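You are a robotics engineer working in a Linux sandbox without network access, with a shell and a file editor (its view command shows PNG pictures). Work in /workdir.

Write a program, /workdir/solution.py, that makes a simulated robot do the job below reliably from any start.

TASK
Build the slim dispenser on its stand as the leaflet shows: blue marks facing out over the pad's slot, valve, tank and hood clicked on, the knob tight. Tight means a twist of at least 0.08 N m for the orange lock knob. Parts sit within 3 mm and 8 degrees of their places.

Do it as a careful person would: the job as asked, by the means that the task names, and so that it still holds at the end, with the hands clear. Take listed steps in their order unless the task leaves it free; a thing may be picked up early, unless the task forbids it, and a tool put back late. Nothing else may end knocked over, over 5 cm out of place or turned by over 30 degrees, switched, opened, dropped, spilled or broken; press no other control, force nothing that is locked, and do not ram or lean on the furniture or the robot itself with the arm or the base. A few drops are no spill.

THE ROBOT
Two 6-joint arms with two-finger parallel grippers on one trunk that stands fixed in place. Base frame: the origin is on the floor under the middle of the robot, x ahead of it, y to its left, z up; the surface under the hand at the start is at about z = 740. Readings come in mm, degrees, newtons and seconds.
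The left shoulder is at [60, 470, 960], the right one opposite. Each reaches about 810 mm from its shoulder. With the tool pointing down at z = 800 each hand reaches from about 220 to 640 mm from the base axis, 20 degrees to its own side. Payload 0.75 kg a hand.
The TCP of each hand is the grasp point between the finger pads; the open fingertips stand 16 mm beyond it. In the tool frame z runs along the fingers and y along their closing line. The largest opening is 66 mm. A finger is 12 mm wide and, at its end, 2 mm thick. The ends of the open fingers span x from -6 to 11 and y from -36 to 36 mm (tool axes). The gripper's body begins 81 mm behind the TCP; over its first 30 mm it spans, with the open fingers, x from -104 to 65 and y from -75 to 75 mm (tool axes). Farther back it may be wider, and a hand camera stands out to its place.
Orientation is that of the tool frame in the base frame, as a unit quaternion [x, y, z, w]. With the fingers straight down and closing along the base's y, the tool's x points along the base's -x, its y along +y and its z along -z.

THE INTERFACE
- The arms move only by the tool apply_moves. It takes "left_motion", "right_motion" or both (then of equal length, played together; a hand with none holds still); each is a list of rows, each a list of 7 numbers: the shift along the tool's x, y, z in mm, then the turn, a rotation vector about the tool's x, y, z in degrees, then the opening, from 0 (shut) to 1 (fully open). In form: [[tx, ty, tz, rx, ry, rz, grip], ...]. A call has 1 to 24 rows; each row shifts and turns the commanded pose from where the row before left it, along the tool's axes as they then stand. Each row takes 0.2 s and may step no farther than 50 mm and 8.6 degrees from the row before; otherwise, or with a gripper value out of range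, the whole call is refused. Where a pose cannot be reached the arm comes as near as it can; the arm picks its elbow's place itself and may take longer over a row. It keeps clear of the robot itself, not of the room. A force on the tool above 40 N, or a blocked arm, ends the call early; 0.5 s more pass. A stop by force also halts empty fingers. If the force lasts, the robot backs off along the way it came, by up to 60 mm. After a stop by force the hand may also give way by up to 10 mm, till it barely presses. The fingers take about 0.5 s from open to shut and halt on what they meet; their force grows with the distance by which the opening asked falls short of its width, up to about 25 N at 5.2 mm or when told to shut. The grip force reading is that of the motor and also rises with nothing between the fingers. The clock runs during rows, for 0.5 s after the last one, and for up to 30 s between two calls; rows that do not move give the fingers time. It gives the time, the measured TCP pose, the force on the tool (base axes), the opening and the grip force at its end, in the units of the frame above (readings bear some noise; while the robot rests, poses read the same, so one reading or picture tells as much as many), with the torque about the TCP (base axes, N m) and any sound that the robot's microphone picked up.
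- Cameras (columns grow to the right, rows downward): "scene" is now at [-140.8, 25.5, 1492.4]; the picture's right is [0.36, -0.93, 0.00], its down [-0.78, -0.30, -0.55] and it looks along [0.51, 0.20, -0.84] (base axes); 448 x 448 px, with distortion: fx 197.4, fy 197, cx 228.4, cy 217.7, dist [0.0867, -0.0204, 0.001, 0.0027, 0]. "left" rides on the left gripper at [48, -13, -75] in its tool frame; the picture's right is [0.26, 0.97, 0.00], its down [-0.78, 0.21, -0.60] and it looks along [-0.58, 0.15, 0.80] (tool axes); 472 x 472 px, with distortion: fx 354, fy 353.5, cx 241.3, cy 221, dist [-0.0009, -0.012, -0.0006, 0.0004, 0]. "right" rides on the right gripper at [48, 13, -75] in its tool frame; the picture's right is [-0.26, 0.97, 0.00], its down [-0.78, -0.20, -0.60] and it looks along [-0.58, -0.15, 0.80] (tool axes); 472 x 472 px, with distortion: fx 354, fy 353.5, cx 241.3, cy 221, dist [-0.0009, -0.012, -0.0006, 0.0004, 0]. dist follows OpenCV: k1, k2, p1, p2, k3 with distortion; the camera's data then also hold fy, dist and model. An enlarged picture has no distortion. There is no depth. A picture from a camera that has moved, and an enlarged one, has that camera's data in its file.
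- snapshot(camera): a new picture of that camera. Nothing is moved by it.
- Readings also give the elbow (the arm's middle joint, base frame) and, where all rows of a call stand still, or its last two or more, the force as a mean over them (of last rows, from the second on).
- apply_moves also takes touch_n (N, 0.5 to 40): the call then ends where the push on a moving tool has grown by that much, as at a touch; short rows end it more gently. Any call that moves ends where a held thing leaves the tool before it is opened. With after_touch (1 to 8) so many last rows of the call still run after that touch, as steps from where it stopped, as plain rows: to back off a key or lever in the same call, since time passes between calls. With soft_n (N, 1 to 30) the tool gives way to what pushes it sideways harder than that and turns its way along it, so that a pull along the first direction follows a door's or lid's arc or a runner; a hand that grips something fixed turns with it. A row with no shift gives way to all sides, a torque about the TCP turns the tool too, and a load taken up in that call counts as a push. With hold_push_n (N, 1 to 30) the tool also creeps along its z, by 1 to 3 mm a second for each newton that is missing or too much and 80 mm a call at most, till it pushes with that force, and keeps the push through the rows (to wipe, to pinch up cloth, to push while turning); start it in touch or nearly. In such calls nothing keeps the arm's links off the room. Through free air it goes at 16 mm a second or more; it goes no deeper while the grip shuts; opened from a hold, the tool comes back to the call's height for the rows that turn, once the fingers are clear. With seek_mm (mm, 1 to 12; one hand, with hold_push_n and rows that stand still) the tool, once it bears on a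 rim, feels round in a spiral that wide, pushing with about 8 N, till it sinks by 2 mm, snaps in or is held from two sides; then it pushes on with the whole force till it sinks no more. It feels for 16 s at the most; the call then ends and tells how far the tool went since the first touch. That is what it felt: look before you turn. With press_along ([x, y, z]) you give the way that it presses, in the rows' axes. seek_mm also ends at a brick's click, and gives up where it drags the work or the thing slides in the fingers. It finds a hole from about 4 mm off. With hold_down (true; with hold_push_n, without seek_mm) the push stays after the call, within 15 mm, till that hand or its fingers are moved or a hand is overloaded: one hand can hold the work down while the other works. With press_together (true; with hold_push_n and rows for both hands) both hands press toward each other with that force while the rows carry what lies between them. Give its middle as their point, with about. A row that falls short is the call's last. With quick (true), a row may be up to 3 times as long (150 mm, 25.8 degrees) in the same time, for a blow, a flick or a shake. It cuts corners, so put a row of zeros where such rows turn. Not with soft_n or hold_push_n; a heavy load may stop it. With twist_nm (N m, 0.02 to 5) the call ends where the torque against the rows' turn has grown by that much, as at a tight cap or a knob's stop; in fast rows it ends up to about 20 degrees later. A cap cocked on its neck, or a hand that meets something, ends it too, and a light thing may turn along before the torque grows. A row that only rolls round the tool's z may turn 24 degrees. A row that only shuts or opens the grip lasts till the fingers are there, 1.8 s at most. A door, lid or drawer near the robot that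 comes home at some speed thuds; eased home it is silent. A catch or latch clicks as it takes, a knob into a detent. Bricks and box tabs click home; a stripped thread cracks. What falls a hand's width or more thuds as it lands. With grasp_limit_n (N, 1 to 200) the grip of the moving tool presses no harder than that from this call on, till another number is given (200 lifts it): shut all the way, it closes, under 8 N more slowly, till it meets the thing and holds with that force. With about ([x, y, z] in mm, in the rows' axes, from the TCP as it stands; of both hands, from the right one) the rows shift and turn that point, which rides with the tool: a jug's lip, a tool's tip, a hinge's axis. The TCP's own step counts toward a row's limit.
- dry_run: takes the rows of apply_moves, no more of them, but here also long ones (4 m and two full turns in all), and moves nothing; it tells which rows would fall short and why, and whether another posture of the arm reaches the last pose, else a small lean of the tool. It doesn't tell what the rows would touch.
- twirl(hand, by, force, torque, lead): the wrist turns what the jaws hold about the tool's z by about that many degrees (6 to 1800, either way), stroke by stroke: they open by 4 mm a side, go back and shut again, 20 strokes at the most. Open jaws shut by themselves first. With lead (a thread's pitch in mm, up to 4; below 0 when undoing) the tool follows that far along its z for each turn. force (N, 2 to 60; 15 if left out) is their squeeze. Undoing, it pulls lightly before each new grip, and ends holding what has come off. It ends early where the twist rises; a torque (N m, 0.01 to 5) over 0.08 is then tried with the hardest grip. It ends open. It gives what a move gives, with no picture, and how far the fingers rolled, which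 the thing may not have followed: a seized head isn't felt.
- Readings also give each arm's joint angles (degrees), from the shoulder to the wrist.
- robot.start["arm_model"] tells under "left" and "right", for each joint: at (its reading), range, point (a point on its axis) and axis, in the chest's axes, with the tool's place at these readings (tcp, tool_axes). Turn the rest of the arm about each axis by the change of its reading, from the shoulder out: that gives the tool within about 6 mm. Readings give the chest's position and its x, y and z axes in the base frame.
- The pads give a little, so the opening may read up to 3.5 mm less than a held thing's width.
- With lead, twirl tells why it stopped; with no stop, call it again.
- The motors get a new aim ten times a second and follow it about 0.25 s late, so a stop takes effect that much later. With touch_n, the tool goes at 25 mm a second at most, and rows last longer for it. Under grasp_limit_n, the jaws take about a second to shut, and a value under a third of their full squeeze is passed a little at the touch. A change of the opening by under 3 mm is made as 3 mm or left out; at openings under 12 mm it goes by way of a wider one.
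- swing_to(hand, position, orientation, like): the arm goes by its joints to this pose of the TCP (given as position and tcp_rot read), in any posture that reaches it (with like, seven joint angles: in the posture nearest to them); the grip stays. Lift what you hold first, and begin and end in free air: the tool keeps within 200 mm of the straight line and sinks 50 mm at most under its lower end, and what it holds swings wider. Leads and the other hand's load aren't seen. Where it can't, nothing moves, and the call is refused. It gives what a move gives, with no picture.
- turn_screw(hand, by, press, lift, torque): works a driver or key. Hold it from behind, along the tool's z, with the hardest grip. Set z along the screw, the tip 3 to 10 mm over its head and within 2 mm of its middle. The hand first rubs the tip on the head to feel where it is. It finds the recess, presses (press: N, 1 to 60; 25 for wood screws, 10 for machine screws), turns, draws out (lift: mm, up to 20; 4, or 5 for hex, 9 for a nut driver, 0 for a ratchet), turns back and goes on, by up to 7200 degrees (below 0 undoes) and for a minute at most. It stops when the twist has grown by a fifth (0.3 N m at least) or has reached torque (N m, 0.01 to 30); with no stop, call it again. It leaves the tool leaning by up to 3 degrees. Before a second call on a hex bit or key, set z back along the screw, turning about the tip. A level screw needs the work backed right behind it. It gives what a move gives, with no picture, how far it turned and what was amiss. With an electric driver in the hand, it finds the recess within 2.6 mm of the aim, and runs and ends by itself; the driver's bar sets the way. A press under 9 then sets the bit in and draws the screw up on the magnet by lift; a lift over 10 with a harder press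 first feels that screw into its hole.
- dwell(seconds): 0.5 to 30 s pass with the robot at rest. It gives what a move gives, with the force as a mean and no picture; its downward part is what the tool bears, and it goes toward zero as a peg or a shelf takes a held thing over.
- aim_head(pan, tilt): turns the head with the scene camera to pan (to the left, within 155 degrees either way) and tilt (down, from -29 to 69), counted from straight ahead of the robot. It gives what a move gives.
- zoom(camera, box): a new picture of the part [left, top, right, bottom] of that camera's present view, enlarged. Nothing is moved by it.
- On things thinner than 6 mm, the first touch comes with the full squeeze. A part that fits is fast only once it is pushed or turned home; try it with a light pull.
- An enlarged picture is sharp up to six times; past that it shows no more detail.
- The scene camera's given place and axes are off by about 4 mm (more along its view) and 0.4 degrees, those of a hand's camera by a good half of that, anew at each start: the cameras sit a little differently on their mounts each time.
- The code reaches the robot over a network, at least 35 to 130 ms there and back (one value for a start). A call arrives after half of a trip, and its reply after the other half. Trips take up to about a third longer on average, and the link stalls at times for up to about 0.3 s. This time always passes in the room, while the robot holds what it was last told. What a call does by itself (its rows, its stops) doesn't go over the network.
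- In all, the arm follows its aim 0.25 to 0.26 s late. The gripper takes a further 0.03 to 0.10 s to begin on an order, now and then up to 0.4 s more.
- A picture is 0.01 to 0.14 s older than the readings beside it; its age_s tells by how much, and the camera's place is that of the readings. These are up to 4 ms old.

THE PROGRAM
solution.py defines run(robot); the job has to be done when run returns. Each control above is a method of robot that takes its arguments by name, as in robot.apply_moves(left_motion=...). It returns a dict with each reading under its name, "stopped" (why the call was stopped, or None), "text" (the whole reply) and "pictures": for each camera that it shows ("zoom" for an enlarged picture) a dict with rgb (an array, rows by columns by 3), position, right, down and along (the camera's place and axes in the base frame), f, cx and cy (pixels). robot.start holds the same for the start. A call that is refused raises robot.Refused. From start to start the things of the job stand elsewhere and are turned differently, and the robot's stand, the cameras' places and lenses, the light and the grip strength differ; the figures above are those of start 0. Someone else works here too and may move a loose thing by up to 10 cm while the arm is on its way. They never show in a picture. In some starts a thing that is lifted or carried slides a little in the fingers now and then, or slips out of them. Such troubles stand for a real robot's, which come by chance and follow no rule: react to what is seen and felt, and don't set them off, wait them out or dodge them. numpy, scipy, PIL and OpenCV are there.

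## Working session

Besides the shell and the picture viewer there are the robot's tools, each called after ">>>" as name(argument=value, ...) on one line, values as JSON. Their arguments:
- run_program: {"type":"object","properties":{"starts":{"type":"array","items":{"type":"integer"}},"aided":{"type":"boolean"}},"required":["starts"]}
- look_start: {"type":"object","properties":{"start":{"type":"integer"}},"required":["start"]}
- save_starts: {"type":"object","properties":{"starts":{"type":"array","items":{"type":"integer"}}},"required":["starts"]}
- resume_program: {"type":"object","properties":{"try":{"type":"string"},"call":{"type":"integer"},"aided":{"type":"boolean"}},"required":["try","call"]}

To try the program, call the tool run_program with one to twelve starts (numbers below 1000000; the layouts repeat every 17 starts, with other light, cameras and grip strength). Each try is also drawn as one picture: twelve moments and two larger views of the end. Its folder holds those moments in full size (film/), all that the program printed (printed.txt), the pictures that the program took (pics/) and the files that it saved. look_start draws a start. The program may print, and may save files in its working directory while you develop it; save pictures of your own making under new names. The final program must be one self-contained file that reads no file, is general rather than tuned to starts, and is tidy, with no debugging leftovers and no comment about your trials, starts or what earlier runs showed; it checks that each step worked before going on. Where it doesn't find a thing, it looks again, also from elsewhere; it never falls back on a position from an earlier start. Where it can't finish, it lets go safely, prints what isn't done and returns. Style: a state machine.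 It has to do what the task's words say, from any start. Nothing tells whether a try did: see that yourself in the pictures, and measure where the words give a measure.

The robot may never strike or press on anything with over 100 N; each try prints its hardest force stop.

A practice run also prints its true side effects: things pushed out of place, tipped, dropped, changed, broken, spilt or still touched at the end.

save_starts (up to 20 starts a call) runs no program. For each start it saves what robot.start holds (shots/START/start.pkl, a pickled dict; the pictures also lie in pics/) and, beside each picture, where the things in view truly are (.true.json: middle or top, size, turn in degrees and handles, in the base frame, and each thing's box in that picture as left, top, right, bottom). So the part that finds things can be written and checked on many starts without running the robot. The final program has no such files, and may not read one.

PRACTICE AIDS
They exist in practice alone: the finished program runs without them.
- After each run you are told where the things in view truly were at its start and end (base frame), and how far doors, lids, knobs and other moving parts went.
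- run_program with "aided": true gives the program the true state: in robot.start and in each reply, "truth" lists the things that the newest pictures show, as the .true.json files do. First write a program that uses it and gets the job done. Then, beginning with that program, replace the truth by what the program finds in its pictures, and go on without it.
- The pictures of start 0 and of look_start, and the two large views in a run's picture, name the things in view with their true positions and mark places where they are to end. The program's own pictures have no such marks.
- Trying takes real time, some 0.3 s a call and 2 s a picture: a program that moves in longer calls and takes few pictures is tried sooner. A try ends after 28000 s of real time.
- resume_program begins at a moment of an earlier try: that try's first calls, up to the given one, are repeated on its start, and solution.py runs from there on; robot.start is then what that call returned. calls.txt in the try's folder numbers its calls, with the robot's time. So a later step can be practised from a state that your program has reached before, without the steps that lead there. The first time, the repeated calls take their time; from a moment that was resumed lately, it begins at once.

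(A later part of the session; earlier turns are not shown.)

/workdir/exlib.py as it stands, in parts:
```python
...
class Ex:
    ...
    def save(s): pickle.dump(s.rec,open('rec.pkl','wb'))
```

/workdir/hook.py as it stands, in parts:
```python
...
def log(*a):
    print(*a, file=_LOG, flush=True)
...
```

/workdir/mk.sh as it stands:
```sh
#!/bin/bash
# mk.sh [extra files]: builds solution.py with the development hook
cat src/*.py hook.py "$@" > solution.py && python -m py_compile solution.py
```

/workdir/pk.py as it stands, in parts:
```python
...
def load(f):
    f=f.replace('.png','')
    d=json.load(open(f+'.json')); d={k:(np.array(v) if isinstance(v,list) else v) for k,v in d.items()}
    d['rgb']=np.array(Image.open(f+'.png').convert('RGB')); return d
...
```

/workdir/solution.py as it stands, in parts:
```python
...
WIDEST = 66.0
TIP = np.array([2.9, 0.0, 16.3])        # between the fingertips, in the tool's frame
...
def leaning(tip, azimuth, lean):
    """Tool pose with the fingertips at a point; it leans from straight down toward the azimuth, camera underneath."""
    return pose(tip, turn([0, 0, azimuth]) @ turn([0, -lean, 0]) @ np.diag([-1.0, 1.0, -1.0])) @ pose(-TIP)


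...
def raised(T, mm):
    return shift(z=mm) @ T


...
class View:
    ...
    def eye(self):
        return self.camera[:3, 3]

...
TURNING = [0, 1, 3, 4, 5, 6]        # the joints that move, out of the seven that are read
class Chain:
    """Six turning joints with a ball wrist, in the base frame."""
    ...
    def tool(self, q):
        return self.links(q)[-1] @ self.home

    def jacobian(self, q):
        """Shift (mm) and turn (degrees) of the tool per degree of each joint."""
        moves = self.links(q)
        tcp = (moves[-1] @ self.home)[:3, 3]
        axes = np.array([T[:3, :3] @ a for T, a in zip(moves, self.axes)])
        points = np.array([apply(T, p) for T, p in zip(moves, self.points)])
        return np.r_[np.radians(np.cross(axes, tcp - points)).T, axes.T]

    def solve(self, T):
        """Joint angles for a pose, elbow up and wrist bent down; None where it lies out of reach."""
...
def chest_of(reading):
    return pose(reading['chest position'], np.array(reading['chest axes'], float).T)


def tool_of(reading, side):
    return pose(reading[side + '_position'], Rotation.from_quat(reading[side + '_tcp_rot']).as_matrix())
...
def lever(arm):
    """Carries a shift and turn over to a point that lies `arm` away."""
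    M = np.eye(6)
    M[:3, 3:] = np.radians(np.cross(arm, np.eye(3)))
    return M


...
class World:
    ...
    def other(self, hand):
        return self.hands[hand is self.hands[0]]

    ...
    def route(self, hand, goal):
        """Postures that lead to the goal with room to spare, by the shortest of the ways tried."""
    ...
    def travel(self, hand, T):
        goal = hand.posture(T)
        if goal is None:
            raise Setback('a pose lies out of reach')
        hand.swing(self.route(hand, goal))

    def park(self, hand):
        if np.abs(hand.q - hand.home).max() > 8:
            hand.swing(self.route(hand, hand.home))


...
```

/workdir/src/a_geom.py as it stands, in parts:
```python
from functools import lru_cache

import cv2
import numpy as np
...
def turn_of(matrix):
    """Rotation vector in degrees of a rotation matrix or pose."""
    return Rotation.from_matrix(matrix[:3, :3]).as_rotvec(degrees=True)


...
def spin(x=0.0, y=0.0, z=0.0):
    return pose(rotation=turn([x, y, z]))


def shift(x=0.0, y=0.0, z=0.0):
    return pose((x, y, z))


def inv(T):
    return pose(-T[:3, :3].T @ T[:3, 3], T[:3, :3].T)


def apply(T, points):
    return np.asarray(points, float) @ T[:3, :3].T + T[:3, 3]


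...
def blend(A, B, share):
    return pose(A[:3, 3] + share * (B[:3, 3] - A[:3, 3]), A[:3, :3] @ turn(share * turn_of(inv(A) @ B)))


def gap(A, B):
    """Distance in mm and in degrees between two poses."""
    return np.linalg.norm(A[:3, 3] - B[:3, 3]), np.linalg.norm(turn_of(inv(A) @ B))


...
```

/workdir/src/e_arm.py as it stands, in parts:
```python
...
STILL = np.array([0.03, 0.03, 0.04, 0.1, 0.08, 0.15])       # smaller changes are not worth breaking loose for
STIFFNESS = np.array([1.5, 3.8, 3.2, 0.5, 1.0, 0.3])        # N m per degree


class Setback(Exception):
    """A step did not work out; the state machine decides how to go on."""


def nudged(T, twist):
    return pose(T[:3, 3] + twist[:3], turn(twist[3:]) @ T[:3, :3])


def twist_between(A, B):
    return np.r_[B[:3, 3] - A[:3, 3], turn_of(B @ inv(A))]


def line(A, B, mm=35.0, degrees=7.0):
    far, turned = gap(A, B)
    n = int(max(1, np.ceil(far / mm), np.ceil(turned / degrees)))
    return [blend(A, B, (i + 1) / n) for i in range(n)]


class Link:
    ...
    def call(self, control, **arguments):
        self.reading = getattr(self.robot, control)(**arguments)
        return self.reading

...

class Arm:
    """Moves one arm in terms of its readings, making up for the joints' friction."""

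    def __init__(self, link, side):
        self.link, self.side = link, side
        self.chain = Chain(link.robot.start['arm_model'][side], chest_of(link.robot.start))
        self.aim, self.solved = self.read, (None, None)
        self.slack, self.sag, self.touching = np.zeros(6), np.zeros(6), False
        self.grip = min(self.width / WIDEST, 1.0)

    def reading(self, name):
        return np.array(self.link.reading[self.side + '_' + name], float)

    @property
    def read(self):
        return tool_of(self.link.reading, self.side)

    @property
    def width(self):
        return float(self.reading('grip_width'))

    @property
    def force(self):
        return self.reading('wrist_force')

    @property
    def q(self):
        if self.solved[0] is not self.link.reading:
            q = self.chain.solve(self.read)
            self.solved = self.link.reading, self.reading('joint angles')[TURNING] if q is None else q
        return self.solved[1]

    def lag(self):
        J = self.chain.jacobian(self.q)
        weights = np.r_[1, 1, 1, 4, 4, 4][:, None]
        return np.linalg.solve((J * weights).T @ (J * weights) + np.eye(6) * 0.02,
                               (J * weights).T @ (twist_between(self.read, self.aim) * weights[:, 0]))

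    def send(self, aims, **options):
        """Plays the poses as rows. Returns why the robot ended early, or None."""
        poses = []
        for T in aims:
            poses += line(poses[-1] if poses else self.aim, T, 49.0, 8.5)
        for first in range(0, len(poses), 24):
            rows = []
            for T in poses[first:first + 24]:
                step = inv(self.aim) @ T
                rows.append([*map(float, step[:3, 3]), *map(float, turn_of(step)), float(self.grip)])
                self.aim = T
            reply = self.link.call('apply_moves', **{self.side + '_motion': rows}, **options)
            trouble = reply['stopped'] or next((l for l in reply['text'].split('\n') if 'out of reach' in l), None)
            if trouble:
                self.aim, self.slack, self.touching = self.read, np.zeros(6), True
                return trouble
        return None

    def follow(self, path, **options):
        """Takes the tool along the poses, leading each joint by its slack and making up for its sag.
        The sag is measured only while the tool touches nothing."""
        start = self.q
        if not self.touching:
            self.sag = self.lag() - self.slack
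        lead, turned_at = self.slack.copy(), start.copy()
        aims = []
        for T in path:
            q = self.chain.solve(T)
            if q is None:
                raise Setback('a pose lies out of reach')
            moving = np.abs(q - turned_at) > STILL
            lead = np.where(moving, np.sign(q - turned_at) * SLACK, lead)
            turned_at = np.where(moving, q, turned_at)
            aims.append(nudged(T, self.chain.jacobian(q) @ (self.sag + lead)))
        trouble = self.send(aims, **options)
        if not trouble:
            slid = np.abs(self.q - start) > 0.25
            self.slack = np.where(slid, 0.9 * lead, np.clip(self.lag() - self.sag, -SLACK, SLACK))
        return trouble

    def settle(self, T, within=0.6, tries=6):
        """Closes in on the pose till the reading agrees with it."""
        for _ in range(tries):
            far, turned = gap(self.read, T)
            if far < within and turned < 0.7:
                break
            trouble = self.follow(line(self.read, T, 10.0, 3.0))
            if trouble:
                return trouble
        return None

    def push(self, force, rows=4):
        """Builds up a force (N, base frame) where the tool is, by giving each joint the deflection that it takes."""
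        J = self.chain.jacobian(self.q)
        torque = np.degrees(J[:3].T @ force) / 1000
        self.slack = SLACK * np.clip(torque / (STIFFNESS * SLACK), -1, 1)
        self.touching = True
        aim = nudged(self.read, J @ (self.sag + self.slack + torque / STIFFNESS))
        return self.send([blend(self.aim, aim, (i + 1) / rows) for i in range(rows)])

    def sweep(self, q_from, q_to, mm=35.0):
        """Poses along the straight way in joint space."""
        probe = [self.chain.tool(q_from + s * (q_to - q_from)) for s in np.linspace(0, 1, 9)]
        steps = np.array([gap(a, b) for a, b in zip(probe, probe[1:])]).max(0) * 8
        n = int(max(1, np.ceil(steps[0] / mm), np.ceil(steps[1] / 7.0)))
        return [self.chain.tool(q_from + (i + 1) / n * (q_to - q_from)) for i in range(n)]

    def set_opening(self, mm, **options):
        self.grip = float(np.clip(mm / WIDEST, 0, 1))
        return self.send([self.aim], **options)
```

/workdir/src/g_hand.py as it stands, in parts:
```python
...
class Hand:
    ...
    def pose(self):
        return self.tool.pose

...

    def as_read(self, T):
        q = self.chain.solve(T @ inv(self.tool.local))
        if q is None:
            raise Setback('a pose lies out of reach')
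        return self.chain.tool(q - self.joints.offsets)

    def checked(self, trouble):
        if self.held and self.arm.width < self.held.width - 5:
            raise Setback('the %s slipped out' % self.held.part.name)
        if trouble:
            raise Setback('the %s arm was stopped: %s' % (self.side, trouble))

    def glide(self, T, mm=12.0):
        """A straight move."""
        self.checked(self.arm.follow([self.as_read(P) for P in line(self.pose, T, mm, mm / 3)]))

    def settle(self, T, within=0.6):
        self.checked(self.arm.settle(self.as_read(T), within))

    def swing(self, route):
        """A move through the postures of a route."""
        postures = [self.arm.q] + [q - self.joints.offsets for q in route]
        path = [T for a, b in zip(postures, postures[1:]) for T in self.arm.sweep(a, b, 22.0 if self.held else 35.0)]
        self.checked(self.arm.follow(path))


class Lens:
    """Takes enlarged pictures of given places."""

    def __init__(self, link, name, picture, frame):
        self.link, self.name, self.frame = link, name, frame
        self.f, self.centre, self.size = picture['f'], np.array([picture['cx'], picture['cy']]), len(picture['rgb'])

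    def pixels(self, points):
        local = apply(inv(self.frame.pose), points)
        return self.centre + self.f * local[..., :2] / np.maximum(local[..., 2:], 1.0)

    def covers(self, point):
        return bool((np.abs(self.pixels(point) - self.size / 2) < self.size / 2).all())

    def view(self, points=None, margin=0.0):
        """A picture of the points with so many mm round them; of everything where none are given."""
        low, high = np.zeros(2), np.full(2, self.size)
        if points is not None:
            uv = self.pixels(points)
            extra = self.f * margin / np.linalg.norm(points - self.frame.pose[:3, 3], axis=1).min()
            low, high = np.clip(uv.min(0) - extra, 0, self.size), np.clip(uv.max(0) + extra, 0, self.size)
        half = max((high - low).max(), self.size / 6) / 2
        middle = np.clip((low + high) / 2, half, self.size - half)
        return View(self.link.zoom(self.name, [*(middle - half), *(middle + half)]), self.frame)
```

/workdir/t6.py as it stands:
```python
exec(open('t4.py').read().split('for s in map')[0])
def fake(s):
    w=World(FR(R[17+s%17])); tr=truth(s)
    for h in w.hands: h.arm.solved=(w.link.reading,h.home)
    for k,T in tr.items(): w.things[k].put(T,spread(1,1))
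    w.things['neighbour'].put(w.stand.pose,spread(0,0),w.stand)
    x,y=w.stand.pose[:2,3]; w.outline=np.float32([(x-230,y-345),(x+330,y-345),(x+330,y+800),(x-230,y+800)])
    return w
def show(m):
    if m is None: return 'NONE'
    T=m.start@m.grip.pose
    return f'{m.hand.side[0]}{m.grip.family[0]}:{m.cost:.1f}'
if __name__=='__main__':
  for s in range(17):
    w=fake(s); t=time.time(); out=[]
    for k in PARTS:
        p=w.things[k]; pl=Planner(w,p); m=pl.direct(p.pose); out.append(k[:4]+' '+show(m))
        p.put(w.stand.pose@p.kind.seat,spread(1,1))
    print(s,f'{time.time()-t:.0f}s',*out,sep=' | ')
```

View /tmp/a.png

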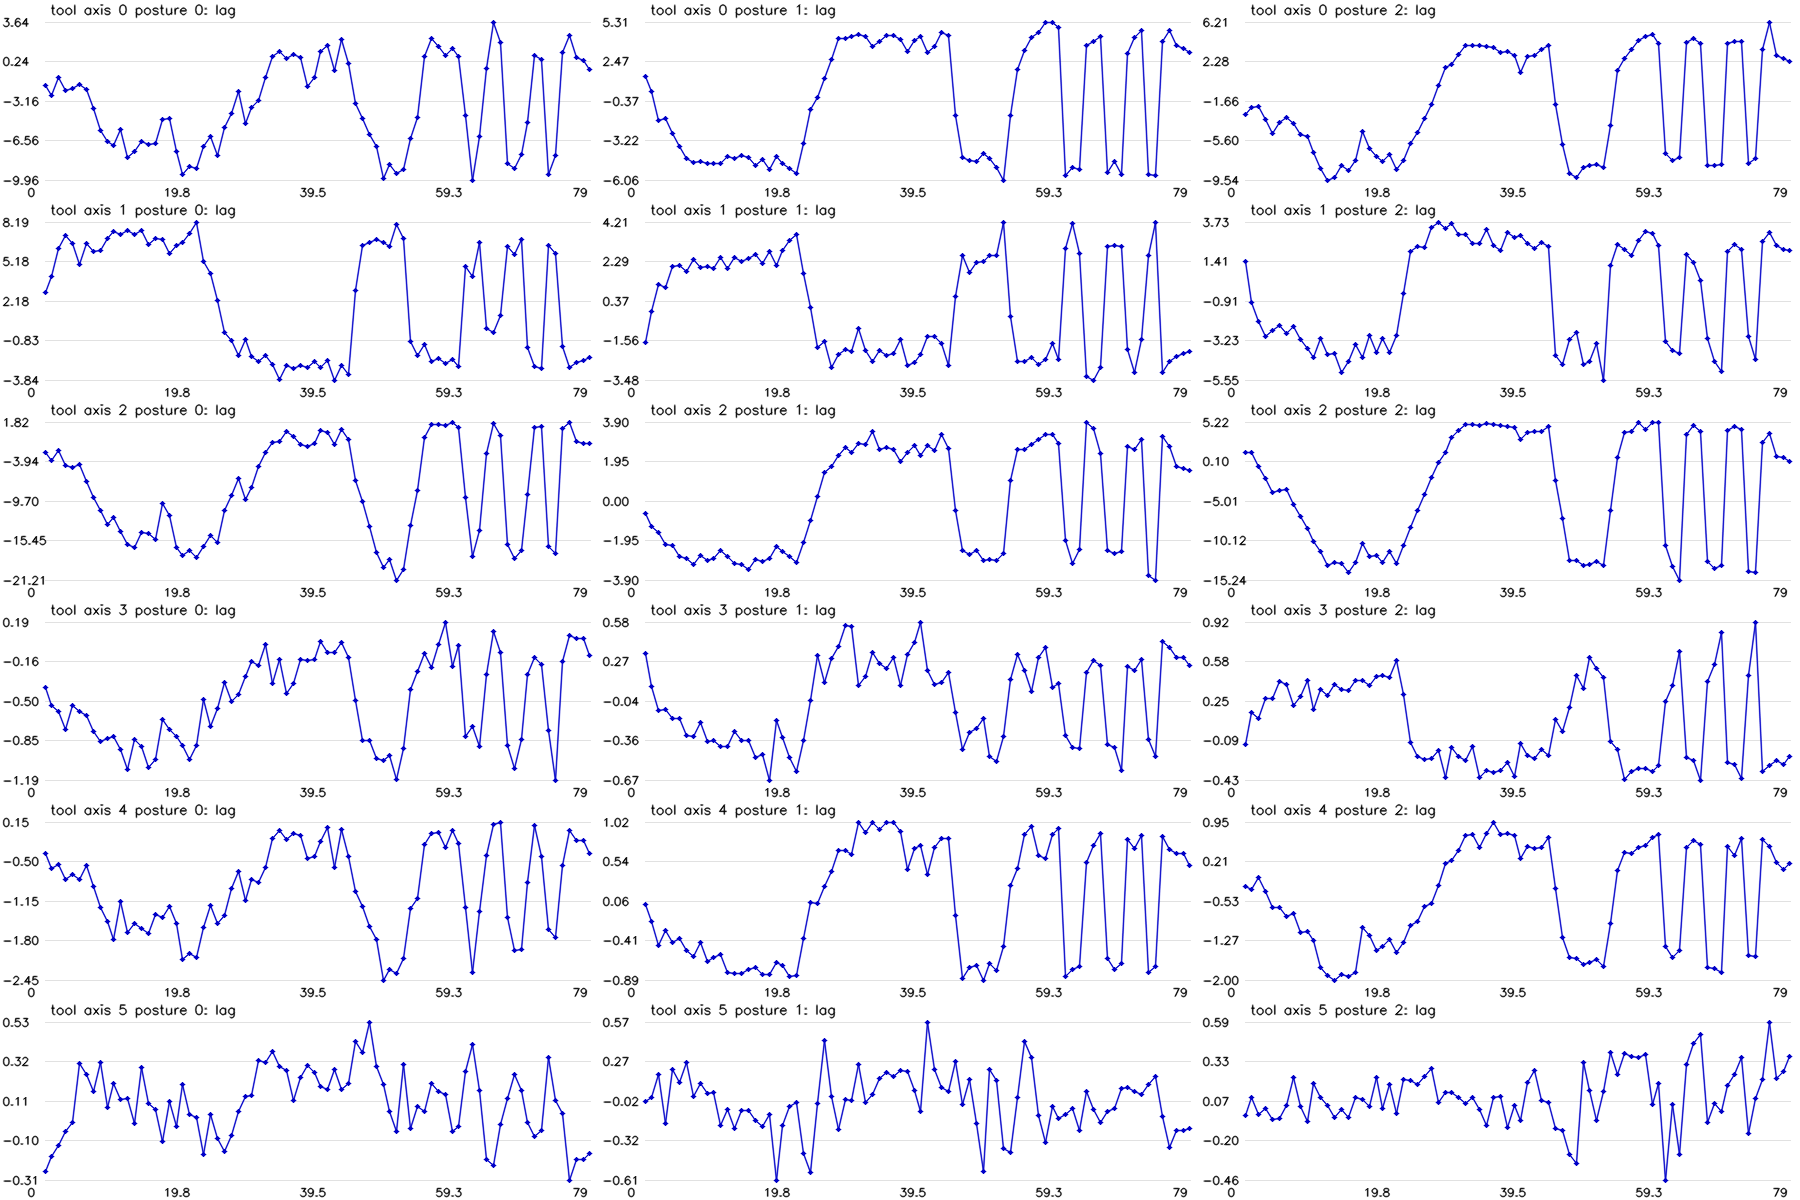

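```bash
cd /workdir
python - <<'E'
s=open('src/e_arm.py').read()
a=s.index("SLACK = "); b=s.index("class Setback")
s=s[:a]+'''STIFFNESS = np.array([1.5, 3.8, 3.2, 0.5, 1.0, 0.3])        # N m per degree
JITTER = np.diag([0.45, 0.45, 0.45, 0.2, 0.2, 0.2]) ** 2    # the error that each move brings anew


'''+s[b:]
a=s.index("class Arm:")
s=s[:a]+'''class Arm:
    """Moves one arm in terms of its readings. Each joint trails its aim by a steady sag and by the slack of its
    friction, on the side that it last came from; both are learnt as it goes, while the tool touches nothing."""

    def __init__(self, link, side):
        self.link, self.side = link, side
        self.chain = Chain(link.robot.start['arm_model'][side], chest_of(link.robot.start))
        self.aim, self.solved = self.read, (None, None)
        self.sag, self.scale, self.ways = np.zeros(6), np.ones(6), np.zeros(6)
        self.cover = np.diag(np.r_[np.full(6, 0.4), np.full(6, 0.2)] ** 2)
        self.grip, self.touching = min(self.width / WIDEST, 1.0), False

    def reading(self, name):
        return np.array(self.link.reading[self.side + '_' + name], float)

    @property
    def read(self):
        return tool_of(self.link.reading, self.side)

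    @property
    def width(self):
        return float(self.reading('grip_width'))

    @property
    def force(self):
        return self.reading('wrist_force')

    @property
    def q(self):
        if self.solved[0] is not self.link.reading:
            q = self.chain.solve(self.read)
            self.solved = self.link.reading, self.reading('joint angles')[TURNING] if q is None else q
        return self.solved[1]

    def friction(self, q):
        """Degrees by which each moving joint usually trails its aim; the shoulder's share grows with its load."""
        wrist = apply(self.chain.tool(q), self.chain.wrist) - self.chain.shoulder
        return np.array([0.26, 0.1 + 0.0015 * np.hypot(wrist[0], wrist[1]), 0.42, 0.15, 0.1, 0.15])

    def lead(self, q, ways):
        return self.sag + self.scale * self.friction(q) * ways

    def aim_for(self, q, lead):
        return nudged(self.chain.tool(q), self.chain.jacobian(q) @ lead)

    def learn(self, moved):
        J = self.chain.jacobian(self.q)
        slopes = np.c_[J, J * self.friction(self.q) * self.ways]
        self.cover += np.diag(np.r_[np.full(6, min(0.035 + 0.012 * moved, 0.4)), np.full(6, 0.01)] ** 2)
        gain = self.cover @ slopes.T @ np.linalg.inv(slopes @ self.cover @ slopes.T + JITTER)
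        step = gain @ (twist_between(self.read, self.aim) - J @ self.lead(self.q, self.ways))
        self.sag, self.scale = self.sag + step[:6], np.clip(self.scale + step[6:], 0.5, 1.8)
        self.cover -= gain @ slopes @ self.cover

    def send(self, aims, **options):
        """Plays the poses as rows. Returns why the robot ended early, or None."""
        poses = []
        for T in aims:
            poses += line(poses[-1] if poses else self.aim, T, 49.0, 8.5)
        for first in range(0, len(poses), 24):
            rows = []
            for T in poses[first:first + 24]:
                step = inv(self.aim) @ T
                rows.append([*map(float, step[:3, 3]), *map(float, turn_of(step)), float(self.grip)])
                self.aim = T
            reply = self.link.call('apply_moves', **{self.side + '_motion': rows}, **options)
            trouble = reply['stopped'] or next((l for l in reply['text'].split('\\n') if 'out of reach' in l), None)
            if trouble:
                self.aim, self.sag, self.ways = self.read, np.zeros(6), np.zeros(6)
                self.cover[:6, :6] += np.eye(6) * 0.5 ** 2
                return trouble
        return None

    def follow(self, postures, **options):
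        """Takes the joints through the postures."""
        start = last = self.q
        aims = []
        for q in postures:
            self.ways = np.where(np.abs(q - last) > 0.005, np.sign(q - last), self.ways)
            aims.append(self.aim_for(q, self.lead(q, self.ways)))
            last = q
        trouble = self.send(aims, **options)
        if not trouble and not self.touching:
            self.learn(np.abs(self.q - start)[:3].sum() + 0.2 * np.abs(self.q - start)[3:].sum())
        return trouble

    def nearly(self, goal, point):
        """A posture close to the goal that puts a point of the tool where the goal does. A large joint that would
        have to turn back a little, which it cannot do exactly, stays as it is and leaves the rest to the others."""
        weights = np.r_[1, 1, 0.6, 1.6, 1.6, 1.6][:, None]
        J = weights * (lever(self.chain.tool(goal)[:3, :3] @ point) @ self.chain.jacobian(goal))
        doubt = ((0.2 * self.friction(goal) + 0.03) ** 2 * (J ** 2).sum(0))
        options = []
        for kept in product((False, True), repeat=3):
            free = ~np.r_[kept, False, False, False]
            step = np.zeros(6)
            step[free] = np.linalg.solve(J[:, free].T @ J[:, free] + 0.01 * np.eye(free.sum()),
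                                         J[:, free].T @ J @ (goal - self.q) + 0.01 * (goal - self.q)[free])
            miss = J @ (self.q + step - goal)
            options.append((miss @ miss + doubt[(step != 0) & (step * self.ways <= 0)].sum(), step))
        return self.q + min(options, key=lambda option: option[0])[1]

    def push(self, force, rows=4):
        """Builds up a force (N, base frame) where the tool is, by giving each joint the deflection that it takes."""
        torque = np.degrees(self.chain.jacobian(self.q)[:3].T @ force) / 1000
        self.ways, self.touching = np.clip(torque / (0.3 * STIFFNESS * self.friction(self.q)), -1, 1), True
        aim = self.aim_for(self.q, self.lead(self.q, self.ways) + torque / STIFFNESS)
        return self.send([blend(self.aim, aim, (i + 1) / rows) for i in range(rows)])

    def sweep(self, q_from, q_to, mm=35.0):
        """Postures along the straight way in joint space, a row apart."""
        probe = [self.chain.tool(q_from + s * (q_to - q_from)) for s in np.linspace(0, 1, 9)]
        steps = np.array([gap(a, b) for a, b in zip(probe, probe[1:])]).max(0) * 8
        n = int(max(1, np.ceil(steps[0] / mm), np.ceil(steps[1] / 7.0)))
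        return list(np.linspace(q_from, q_to, n + 1)[1:])

    def set_opening(self, mm, **options):
        self.grip = float(np.clip(mm / WIDEST, 0, 1))
        return self.send([self.aim], **options)
'''
open('src/e_arm.py','w').write(s)
s=open('src/a_geom.py').read()
s=s.replace("from functools import lru_cache\n","from functools import lru_cache\nfrom itertools import product\n")
open('src/a_geom.py','w').write(s)
s=open('src/g_hand.py').read()
a=s.index("    def as_read(self, T):"); b=s.index("    def checked(")
s=s[:a]+'''    def as_read(self, T):
        q = self.chain.solve(T @ inv(self.tool.local))
        if q is None:
            raise Setback('a pose lies out of reach')
        return q - self.joints.offsets

'''+s[b:]
a=s.index("    def glide(self"); b=s.index("class Lens")
s=s[:a]+'''    def glide(self, T, mm=12.0):
        """A straight move."""
        self.checked(self.arm.follow([self.as_read(P) for P in line(self.pose, T, mm, mm / 3)]))

    def creep(self, T, point=TIP, mm=4.0):
        """A short move that is exact for a point of the tool."""
        self.checked(self.arm.follow(self.arm.sweep(self.arm.q, self.arm.nearly(self.as_read(T), point), mm)))

    def swing(self, route):
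        """A move through the postures of a route."""
        stops = [self.arm.q] + [q - self.joints.offsets for q in route]
        self.checked(self.arm.follow([q for a, b in zip(stops, stops[1:]) for q in self.arm.sweep(a, b, 22.0 if self.held else 35.0)]))


'''+s[b:]
open('src/g_hand.py','w').write(s)
E
cat > x2.py <<'E'
def main(b):
    w=b.world; rng=np.random.default_rng(1); E=[]
    for h,p,az,ln in ((1,(420,90,830),55,25),(1,(330,-200,800),40,25),(0,(470,40,830),-45,25),(1,(520,-10,950),45,45),(0,(420,90,950),-40,25)):
        h=w.hands[h]; w.park(w.other(h))
        for rep in range(3):
            T=leaning(np.array(p)+rng.normal(0,3,3),az,ln)
            w.travel(h,shift(*rng.normal(0,20,2),70)@T); w.travel(h,shift(*rng.normal(0,3,2),25)@T); es=[]
            for z in (14,7,2,-3,-9):
                G=raised(T,z); h.creep(G); e=apply(h.pose,TIP)-apply(G,TIP); es.append(np.r_[e,gap(h.pose,G)[1]])
            log('R',h.q[1:3].round(),*es,h.arm.scale); E.append(es)
    print(np.sqrt((np.array(E)**2).mean(0)).round(2).tolist())
E
./mk.sh x2.py
```

```text
(no output)
```

>>> run_program(starts=[4], aided=true)

```text
start 4: the program ran to its end; ended at 13 s after 8 calls; force stops 0; side effects: none; picture: runs/014_start4/film.png
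truly, at the start (base frame, mm): white nozzle middle [330.0, -211.0, 760.0], turned 49.0 degrees; blue pump middle [325.0, -100.0, 784.0], turned -90.0 degrees; grey push pad middle [435.0, -55.0, 775.0], turned -90.0 degrees; yellow strainer middle [293.0, 27.0, 758.0], turned -18.0 degrees; red valve middle [325.0, -150.0, 776.0], turned -90.0 degrees; dispenser tank body middle [340.0, 264.0, 768.0], turned 67.0 degrees; tank hood middle [306.0, 119.0, 757.0], turned 44.0 degrees; orange lock knob middle [465.0, 206.0, 747.0], turned -160.0 degrees; dispenser leaflet middle [639.0, 90.0, 873.0], turned -90.0 degrees
truly, at the end (base frame, mm): white nozzle middle [330.0, -211.0, 760.0], turned 49.0 degrees; blue pump middle [325.0, -100.0, 784.0], turned -90.0 degrees; grey push pad middle [435.0, -55.0, 775.0], turned -90.0 degrees; yellow strainer middle [293.0, 27.0, 758.0], turned -18.0 degrees; red valve middle [325.0, -150.0, 776.0], turned -90.0 degrees; dispenser tank body middle [340.0, 264.0, 768.0], turned 67.0 degrees; tank hood middle [306.0, 119.0, 757.0], turned 44.0 degrees; orange lock knob middle [465.0, 206.0, 747.0], turned -160.0 degrees; dispenser leaflet middle [639.0, 90.0, 873.0], turned -90.0 degrees; blue cartridge middle [400.0, 570.0, 772.0], turned -90.0 degrees; chrome push cap middle [440.0, 740.0, 861.0], turned -90.0 degrees
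EXC Setback('a pose lies out of reach')
```

```bash
cd /workdir && r=$(ls -d runs/* | tail -1) && grep ^R $r/log.txt
```

```text
R [57. 43.] [-1.6  1.   4.5  0.3] [ 0.1 -0.3  1.9  0.7] [-2.  -0.4 -2.3  0.3] [ 0.1 -0.2  3.4  0.9] [-1.3  0.2 -2.4  0.2] [0.7 0.7 1.1 0.8 1.  1.1]
```

```bash
cd /workdir && cat > x2.py <<'E'
def main(b):
    w=b.world; h=w.hands[1]; a=h.arm; w.park(w.hands[0])
    def test(name,step,rows,n=14,**k):
        w.travel(h,leaning((400,-200,960),30,20)); a.send([raised(a.aim,-14)]); L=[]
        for i in range(n):
            A=a.aim; a.send([blend(A,A@step if name[0]=='t' else step@A,s) for s in rows],**k)
            E=inv(a.read)@a.aim; L.append(np.r_[E[:3,3],turn_of(E),a.reading('joint angles')[TURNING]])
        L=np.array(L); D=np.diff(L,axis=0); log('R',name,(D.std(0)*100/1.414).round())
    test('2mm',shift(z=-2),[1]); test('0.3mm',shift(z=-.3),[1]); test('0.05mm',shift(z=-.05),[1]); test('6mm',shift(z=-6),[1])
    test('2mm+zeros',shift(z=-2),[1,1,1]); test('6mm/6',shift(z=-6),np.arange(1,7)/6); test('2mm touch',shift(z=-2),[1],touch_n=30)
    test('2mm soft',shift(z=-2),[1],soft_n=30); test('2mm quick',shift(z=-2),[1],quick=True); test('t rot',spin(z=1),[1]); test('2mm twist',shift(z=-2),[1],twist_nm=4)
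E
./mk.sh x2.py
```

```text
(no output)
```

>>> run_program(starts=[4], aided=true)

```text
start 4: the program ran to its end; ended at 164 s after 177 calls; force stops 0; side effects: none; picture: runs/015_start4/film.png
truly, at the start (base frame, mm): white nozzle middle [330.0, -211.0, 760.0], turned 49.0 degrees; blue pump middle [325.0, -100.0, 784.0], turned -90.0 degrees; grey push pad middle [435.0, -55.0, 775.0], turned -90.0 degrees; yellow strainer middle [293.0, 27.0, 758.0], turned -18.0 degrees; red valve middle [325.0, -150.0, 776.0], turned -90.0 degrees; dispenser tank body middle [340.0, 264.0, 768.0], turned 67.0 degrees; tank hood middle [306.0, 119.0, 757.0], turned 44.0 degrees; orange lock knob middle [465.0, 206.0, 747.0], turned -160.0 degrees; dispenser leaflet middle [639.0, 90.0, 873.0], turned -90.0 degrees
truly, at the end (base frame, mm): white nozzle middle [330.0, -211.0, 760.0], turned 49.0 degrees; blue pump middle [325.0, -100.0, 784.0], turned -90.0 degrees; grey push pad middle [435.0, -55.0, 775.0], turned -90.0 degrees; yellow strainer middle [293.0, 27.0, 758.0], turned -18.0 degrees; red valve middle [325.0, -150.0, 776.0], turned -90.0 degrees; dispenser tank body middle [340.0, 264.0, 768.0], turned 67.0 degrees; tank hood middle [306.0, 119.0, 757.0], turned 44.0 degrees; orange lock knob middle [465.0, 206.0, 747.0], turned -160.0 degrees; blue cartridge middle [400.0, 570.0, 772.0], turned -90.0 degrees; chrome push cap middle [440.0, 740.0, 861.0], turned -90.0 degrees; dispenser leaflet middle [639.0, 90.0, 873.0], turned -90.0 degrees
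```

```bash
cd /workdir && r=$(ls -d runs/* | tail -1) && grep ^R $r/log.txt; grep -A14 '^R 0.3mm' $r/log.txt | cut -c1-150
```

```text
R 2mm [28. 12. 34.  5.  3.  4.  2.  6.  9.  3.  4.  0.]
R 0.3mm [18.  6. 11.  5.  6.  2.  0.  2.  3.  0.  6.  0.]
R 0.05mm [7. 5. 5. 1. 2. 0. 0. 0. 3. 2. 2. 0.]
R 6mm [34. 11. 34.  1.  2.  5.  2.  6. 10.  5.  6.  8.]
R 2mm+zeros [38. 10. 54.  2.  6.  5.  3.  7.  8.  3.  9.  4.]
R 6mm/6 [44. 23. 45.  4.  9.  4.  3.  9. 11.  3.  9.  5.]
R 2mm touch [28.  8. 38.  5.  3.  4.  2.  8.  9.  3.  6.  2.]
R 2mm soft [27. 12. 26.  3.  4.  3.  0.  6.  5.  3.  5.  3.]
R 2mm quick [29. 10. 28.  3.  5.  4.  2.  5.  8.  3.  8.  3.]
R t rot [35. 35. 15.  8. 10. 20.  3.  2.  4. 10. 12. 26.]
R 2mm twist [32. 13. 34.  1.  4.  4.  0.  8.  8.  3.  3.  0.]
R 0.3mm [18.  6. 11.  5.  6.  2.  0.  2.  3.  0.  6.  0.]
  t30 r1 at[ 398.5 -200.5  977.3] lag[ 0.2  1.9  7.9  0.5 -0.6  0.1] F[-0.7  0.2 -1.4] w66.0  
  t31 r1 at[ 399.9 -198.5  974.8] lag[-1.2 -0.1 -3.6 -0.2  0.3  0. ] F[0.5 0.8 1.1] w66.0  
  t32 r1 at[ 399.9 -198.5  974.5] lag[-1.2 -0.1 -3.3 -0.2  0.3  0. ] F[-0.3  0.5  0.6] w66.0  
  t33 r1 at[ 399.8 -198.6  974.3] lag[-1.1 -0.  -3.2 -0.2  0.3  0. ] F[1.8 0.  0.9] w66.0  
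  t34 r1 at[ 400.  -198.5  974.1] lag[-1.3 -0.1 -3.  -0.2  0.3  0. ] F[ 0.2 -0.1  1.4] w66.0  
  t34 r1 at[ 399.9 -198.5  973.9] lag[-1.2 -0.1 -2.9 -0.2  0.3  0. ] F[-0.2 -0.3  1.3] w66.0  
  t35 r1 at[ 399.9 -198.6  973.8] lag[-1.2 -0.  -2.8 -0.2  0.3  0. ] F[ 0.4 -0.6  0.9] w66.0  
  t36 r1 at[ 399.8 -198.6  973.7] lag[-1.1 -0.  -2.8 -0.2  0.3  0. ] F[ 0.1 -0.5  0.3] w66.0  
  t37 r1 at[ 399.8 -198.6  973.6] lag[-1.1 -0.  -2.7 -0.2  0.2  0. ] F[-0.5 -0.3  1.1] w66.0  
  t38 r1 at[ 399.7 -198.9  973.5] lag[-1.   0.3 -2.7 -0.2  0.2  0. ] F[-0.1 -0.1  0.5] w66.0  
  t38 r1 at[ 399.7 -198.9  973.3] lag[-1.   0.3 -2.5 -0.2  0.2  0. ] F[0.9 0.8 0.7] w66.0  
  t39 r1 at[ 399.6 -199.   973.2] lag[-0.9  0.4 -2.5 -0.2  0.2  0. ] F[ 0.5 -0.1  1. ] w66.0  
  t40 r1 at[ 399.6 -199.   973.1] lag[-0.9  0.4 -2.4 -0.2  0.2  0. ] F[0.3 0.5 0.6] w66.0  
  t41 r1 at[ 399.6 -199.   973. ] lag[-0.9  0.4 -2.4 -0.2  0.2  0. ] F[0.5 0.1 0.1] w66.0  
```

```bash
cd /workdir
python - <<'E'
s=open('src/e_arm.py').read()
a=s.index("    def nearly("); b=s.index("    def push(")
s=s[:a]+'''    def creep(self, point, step, mm):
        """Moves a point of the tool by a small step. The aim is only shifted, as that is far more exact than turning
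        it; the shift is the one that works out best once each joint has taken up its slack."""
        J, band = self.chain.jacobian(self.q), self.scale * self.friction(self.q)
        effect = (lever(self.read[:3, :3] @ point) @ J)[:3] * np.array([[1], [1], [0.4]])
        doubt = (0.12 * band) ** 2 * (effect ** 2).sum(0)
        grid = np.array(list(product(np.linspace(-1, 1, 13), repeat=3)))
        best = step
        for reach in (24, 8, 2.5, 0.8, 0.2):
            shifts = best + reach * grid
            taut = self.ways + shifts @ np.linalg.inv(J)[:, :3].T / band
            ways = np.clip(taut, -1, 1)
            miss = ((taut - ways) * band) @ effect.T - step * (1, 1, 0.4)
            chosen = np.argmin((miss ** 2).sum(1) + (ways - self.ways) ** 2 @ doubt + 1e-3 * (shifts ** 2).sum(1))
            best = shifts[chosen]
        self.ways = ways[chosen]
        rows = int(np.linalg.norm(step) / mm) + 1
        return self.send([pose(best * (i + 1) / rows) @ self.aim for i in range(rows)])

'''+s[b:]
open('src/e_arm.py','w').write(s)
s=open('src/g_hand.py').read()
s=s.replace('''        self.checked(self.arm.follow(self.arm.sweep(self.arm.q, self.arm.nearly(self.as_read(T), point), mm)))
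''','''        self.checked(self.arm.creep(point, apply(self.chain.tool(self.as_read(T)), point) - apply(self.arm.read, point), mm))
''')
s=s.replace('''"""A short move that is exact for a point of the tool."""''','''"""A short move that brings a point of the tool to where the pose has it."""''')
s=s.replace('''        self.checked(self.arm.creep(point, apply(self.chain.tool(self.as_read(T)), point) - apply(self.arm.read, point), mm))
''','''        self.checked(self.arm.creep(point, apply(T, point) - apply(self.pose, point), mm))
''')
open('src/g_hand.py','w').write(s)
E
cat > x2.py <<'E'
def main(b):
    w=b.world; rng=np.random.default_rng(1); E=[]
    for h,p,az,ln in ((1,(420,90,830),55,35),(1,(330,-200,800),40,25),(0,(470,40,830),-45,25),(1,(520,-10,950),45,50),(0,(420,90,950),-40,25)):
        h=w.hands[h]; w.park(w.other(h))
        for rep in range(3):
            T=leaning(np.array(p)+rng.normal(0,3,3),az,ln); o=shift(*rng.normal(0,3,2))
            w.travel(h,o@raised(T,45)); h.glide(o@raised(T,25)); es=[]
            for z in (14,7,3,-2,-8):
                G=raised(T,z); h.creep(G); e=apply(h.pose,TIP)-apply(G,TIP); es.append(np.r_[e,gap(h.pose,G)[1]])
            log('R',h.q[1:3].round(),*es,h.arm.scale); E.append(es)
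    print(np.sqrt((np.array(E)**2).mean(0)).round(2).tolist())
E
./mk.sh x2.py
```

```text
(no output)
```

>>> run_program(starts=[4], aided=true)

```text
start 4: the program ran to its end; ended at 138 s after 109 calls; force stops 0; side effects: none; picture: runs/016_start4/film.png
truly, at the start (base frame, mm): white nozzle middle [330.0, -211.0, 760.0], turned 49.0 degrees; blue pump middle [325.0, -100.0, 784.0], turned -90.0 degrees; grey push pad middle [435.0, -55.0, 775.0], turned -90.0 degrees; yellow strainer middle [293.0, 27.0, 758.0], turned -18.0 degrees; red valve middle [325.0, -150.0, 776.0], turned -90.0 degrees; dispenser tank body middle [340.0, 264.0, 768.0], turned 67.0 degrees; tank hood middle [306.0, 119.0, 757.0], turned 44.0 degrees; orange lock knob middle [465.0, 206.0, 747.0], turned -160.0 degrees; dispenser leaflet middle [639.0, 90.0, 873.0], turned -90.0 degrees
truly, at the end (base frame, mm): white nozzle middle [330.0, -211.0, 760.0], turned 49.0 degrees; blue pump middle [325.0, -100.0, 784.0], turned -90.0 degrees; grey push pad middle [435.0, -55.0, 775.0], turned -90.0 degrees; yellow strainer middle [293.0, 27.0, 758.0], turned -18.0 degrees; red valve middle [325.0, -150.0, 776.0], turned -90.0 degrees; dispenser tank body middle [340.0, 264.0, 768.0], turned 67.0 degrees; tank hood middle [306.0, 119.0, 757.0], turned 44.0 degrees; orange lock knob middle [465.0, 206.0, 747.0], turned -160.0 degrees; dispenser leaflet middle [639.0, 90.0, 873.0], turned -90.0 degrees
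truly, parts that move: light switch rocker turns from -7 (shut) to 7 (open) degrees: 7 at the start, 7 to 7 on the way, 7 at the end
[[1.22, 1.16, 0.93, 0.66], [0.55, 0.7, 0.93, 0.6], [0.53, 0.61, 1.24, 0.52], [0.63, 0.73, 1.01, 0.48], [0.72, 0.55, 0.76, 0.47]]
```

```bash
cd /workdir && r=$(ls -d runs/* | tail -1) && grep ^R $r/log.txt
```

```text
R [49. 62.] [0.4 0.1 1.9 0.4] [0.7 0.2 0.1 0.4] [ 0.7 -0.4 -0.4  0.3] [ 0.6 -0.5  0.2  0.3] [ 0.7 -0.2  0.5  0.4] [0.9 0.9 1.1 1.  1.  1. ]
R [49. 62.] [ 1.9 -0.9 -0.6  0.5] [-0.1  0.5  1.2  0.4] [0.2 0.6 2.1 0.4] [-0.5 -0.6 -2.4  0.8] [-0.1  0.2  0.1  0.9] [0.9 0.9 0.9 1.  1.1 1.1]
R [50. 62.] [ 1.  -0.5  0.6  0.3] [ 0.6 -0.7  0.3  0.3] [-1.1 -0.6 -2.2  0.3] [0.  0.8 0.4 0.6] [-1.   1.4  1.2  0.4] [0.9 0.9 0.9 0.9 1.1 1.1]
R [ 14. 132.] [ 0.3 -0.2 -0.4  1. ] [0.7 0.2 0.  0.9] [-0.2 -0.2  0.2  0.9] [0.  0.5 0.7 0.9] [0.2 0.7 0.4 0.9] [0.9 0.9 0.9 0.9 1.1 1.1]
R [ 12. 133.] [ 0.1 -3.1  0.   0.8] [0.2 0.7 0.3 0.7] [0.3 0.5 0.4 0.3] [-0.2  0.4 -0.3  0.3] [-1.8  0.1 -0.   0.2] [0.9 0.9 0.9 0.9 1.1 1.1]
R [ 13. 134.] [-0.8  0.4 -0.8  1. ] [-0.  -0.3 -0.1  1. ] [ 0.9 -1.1  0.2  0.9] [ 0.8 -1.  -1.3  0.3] [0.4 0.8 1.2 0.2] [0.9 0.9 0.9 0.9 1.1 1.1]
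R [41. 75.] [2.1 0.4 1.3 0.8] [0.1 0.6 0.  0.8] [-0.5  0.3 -0.1  0.8] [-0.8 -0.3 -0.7  0.7] [-0.7 -0.1 -0.7  0.6] [0.5 1.  1.1 1.  1.  1. ]
R [41. 76.] [ 0.5  0.6 -0.3  0.3] [-1.2 -0.3 -1.   0.4] [-0.7 -0.7  1.2  0.6] [-0.5 -1.2 -0.3  0.4] [ 1.2  0.  -0.1  0.4] [0.6 1.  1.  1.1 1.  1. ]
R [40. 77.] [-1.8 -0.6 -0.1  1. ] [ 0.3 -0.3  0.3  1.1] [ 0.6 -1.1  1.   0.5] [-0.1  0.3 -0.3  0.3] [0.3 0.2 0.7 0.3] [0.6 1.  0.9 1.  1.1 1.1]
R [31. 79.] [ 0.5 -1.3 -1.8  0.9] [ 0.6 -2.1 -0.6  0.4] [-0.5  0.7  1.6  0.5] [-1.7  1.6  1.   0.4] [-0.5  0.9 -0.6  0.2] [0.8 0.9 1.  0.9 1.2 1.1]
R [31. 79.] [-1.5  1.5  0.3  0.2] [0.5 0.9 0.4 0.2] [ 0.1  0.3 -0.   0.2] [-0.5 -0.2 -0.8  0.2] [-0.1  0.1  0.7  0.2] [0.8 0.9 0.9 0.9 1.2 1.1]
R [31. 79.] [-1.2  0.7 -1.   0.2] [0.7 0.1 3.1 0.3] [-0.2 -0.7 -2.7  0.3] [-0.3 -0.9 -2.1  0.3] [ 0.7 -0.   1.5  0.3] [0.9 1.  0.9 0.9 1.2 1.1]
R [18. 90.] [ 0.6 -0.1 -0.2  0.5] [-0.   0.2 -0.1  0.3] [ 0.4 -0.1  0.9  0.3] [-0.3  0.5 -0.2  0.2] [-0.   0.1  0.8  0.3] [0.5 1.  1.  1.  1.1 1.1]
R [18. 89.] [-2.1 -1.5  1.1  0.6] [ 0.3 -0.  -0.2  0.3] [-0.   0.4  0.1  0.4] [ 0.3 -0.3 -0.5  0.4] [ 0.4 -0.5 -0.5  0.6] [0.5 1.  1.  1.  1.1 1.1]
R [19. 89.] [ 0.5  1.1 -0.4  0.4] [ 0.5 -0.   0.4  0.4] [-0.   0.4 -0.3  0.3] [ 0.8 -0.2 -0.1  0.3] [-0.4  0.4  0.1  0.4] [0.6 1.  1.1 1.  1.1 1.1]
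```

```bash
cd /workdir && cat > vs.py <<'E'
"""vs.py [run] n n n-m ... : sheet of overlay pictures"""
import sys,glob,numpy as np
from PIL import Image
a=sys.argv[1:]; run=sorted(glob.glob('runs/*'))[-1]; cols=4; size=None
if not a[0].replace('-','').isdigit() or a[0].startswith('0'): run=sorted(glob.glob('runs/'+a.pop(0)+'*'))[-1]
ns=[]
for x in a:
    if x.startswith('c'): cols=int(x[1:])
    elif x.startswith('s'): size=int(x[1:])
    else: ns+=list(range(int(x.split('-')[0]),int(x.split('-')[-1])+1))
ims=[Image.open(f'{run}/v{n:03d}.jpg') for n in ns]
size=size or (400 if len(ims)>4 else 472 if len(ims)>1 else max(ims[0].size))
for i in ims: i.thumbnail((size,size))
cols=min(cols,len(ims)); h=max(i.size[1] for i in ims); W=Image.new('RGB',(size*cols,h*((len(ims)+cols-1)//cols)))
for k,i in enumerate(ims): W.paste(i,(k%cols*size,k//cols*h))
W.save('/tmp/a.png')
E
python vs.py 012 6 9 10 12 15 16 21 22 23 24 30 33
```

```text
(no output)
```

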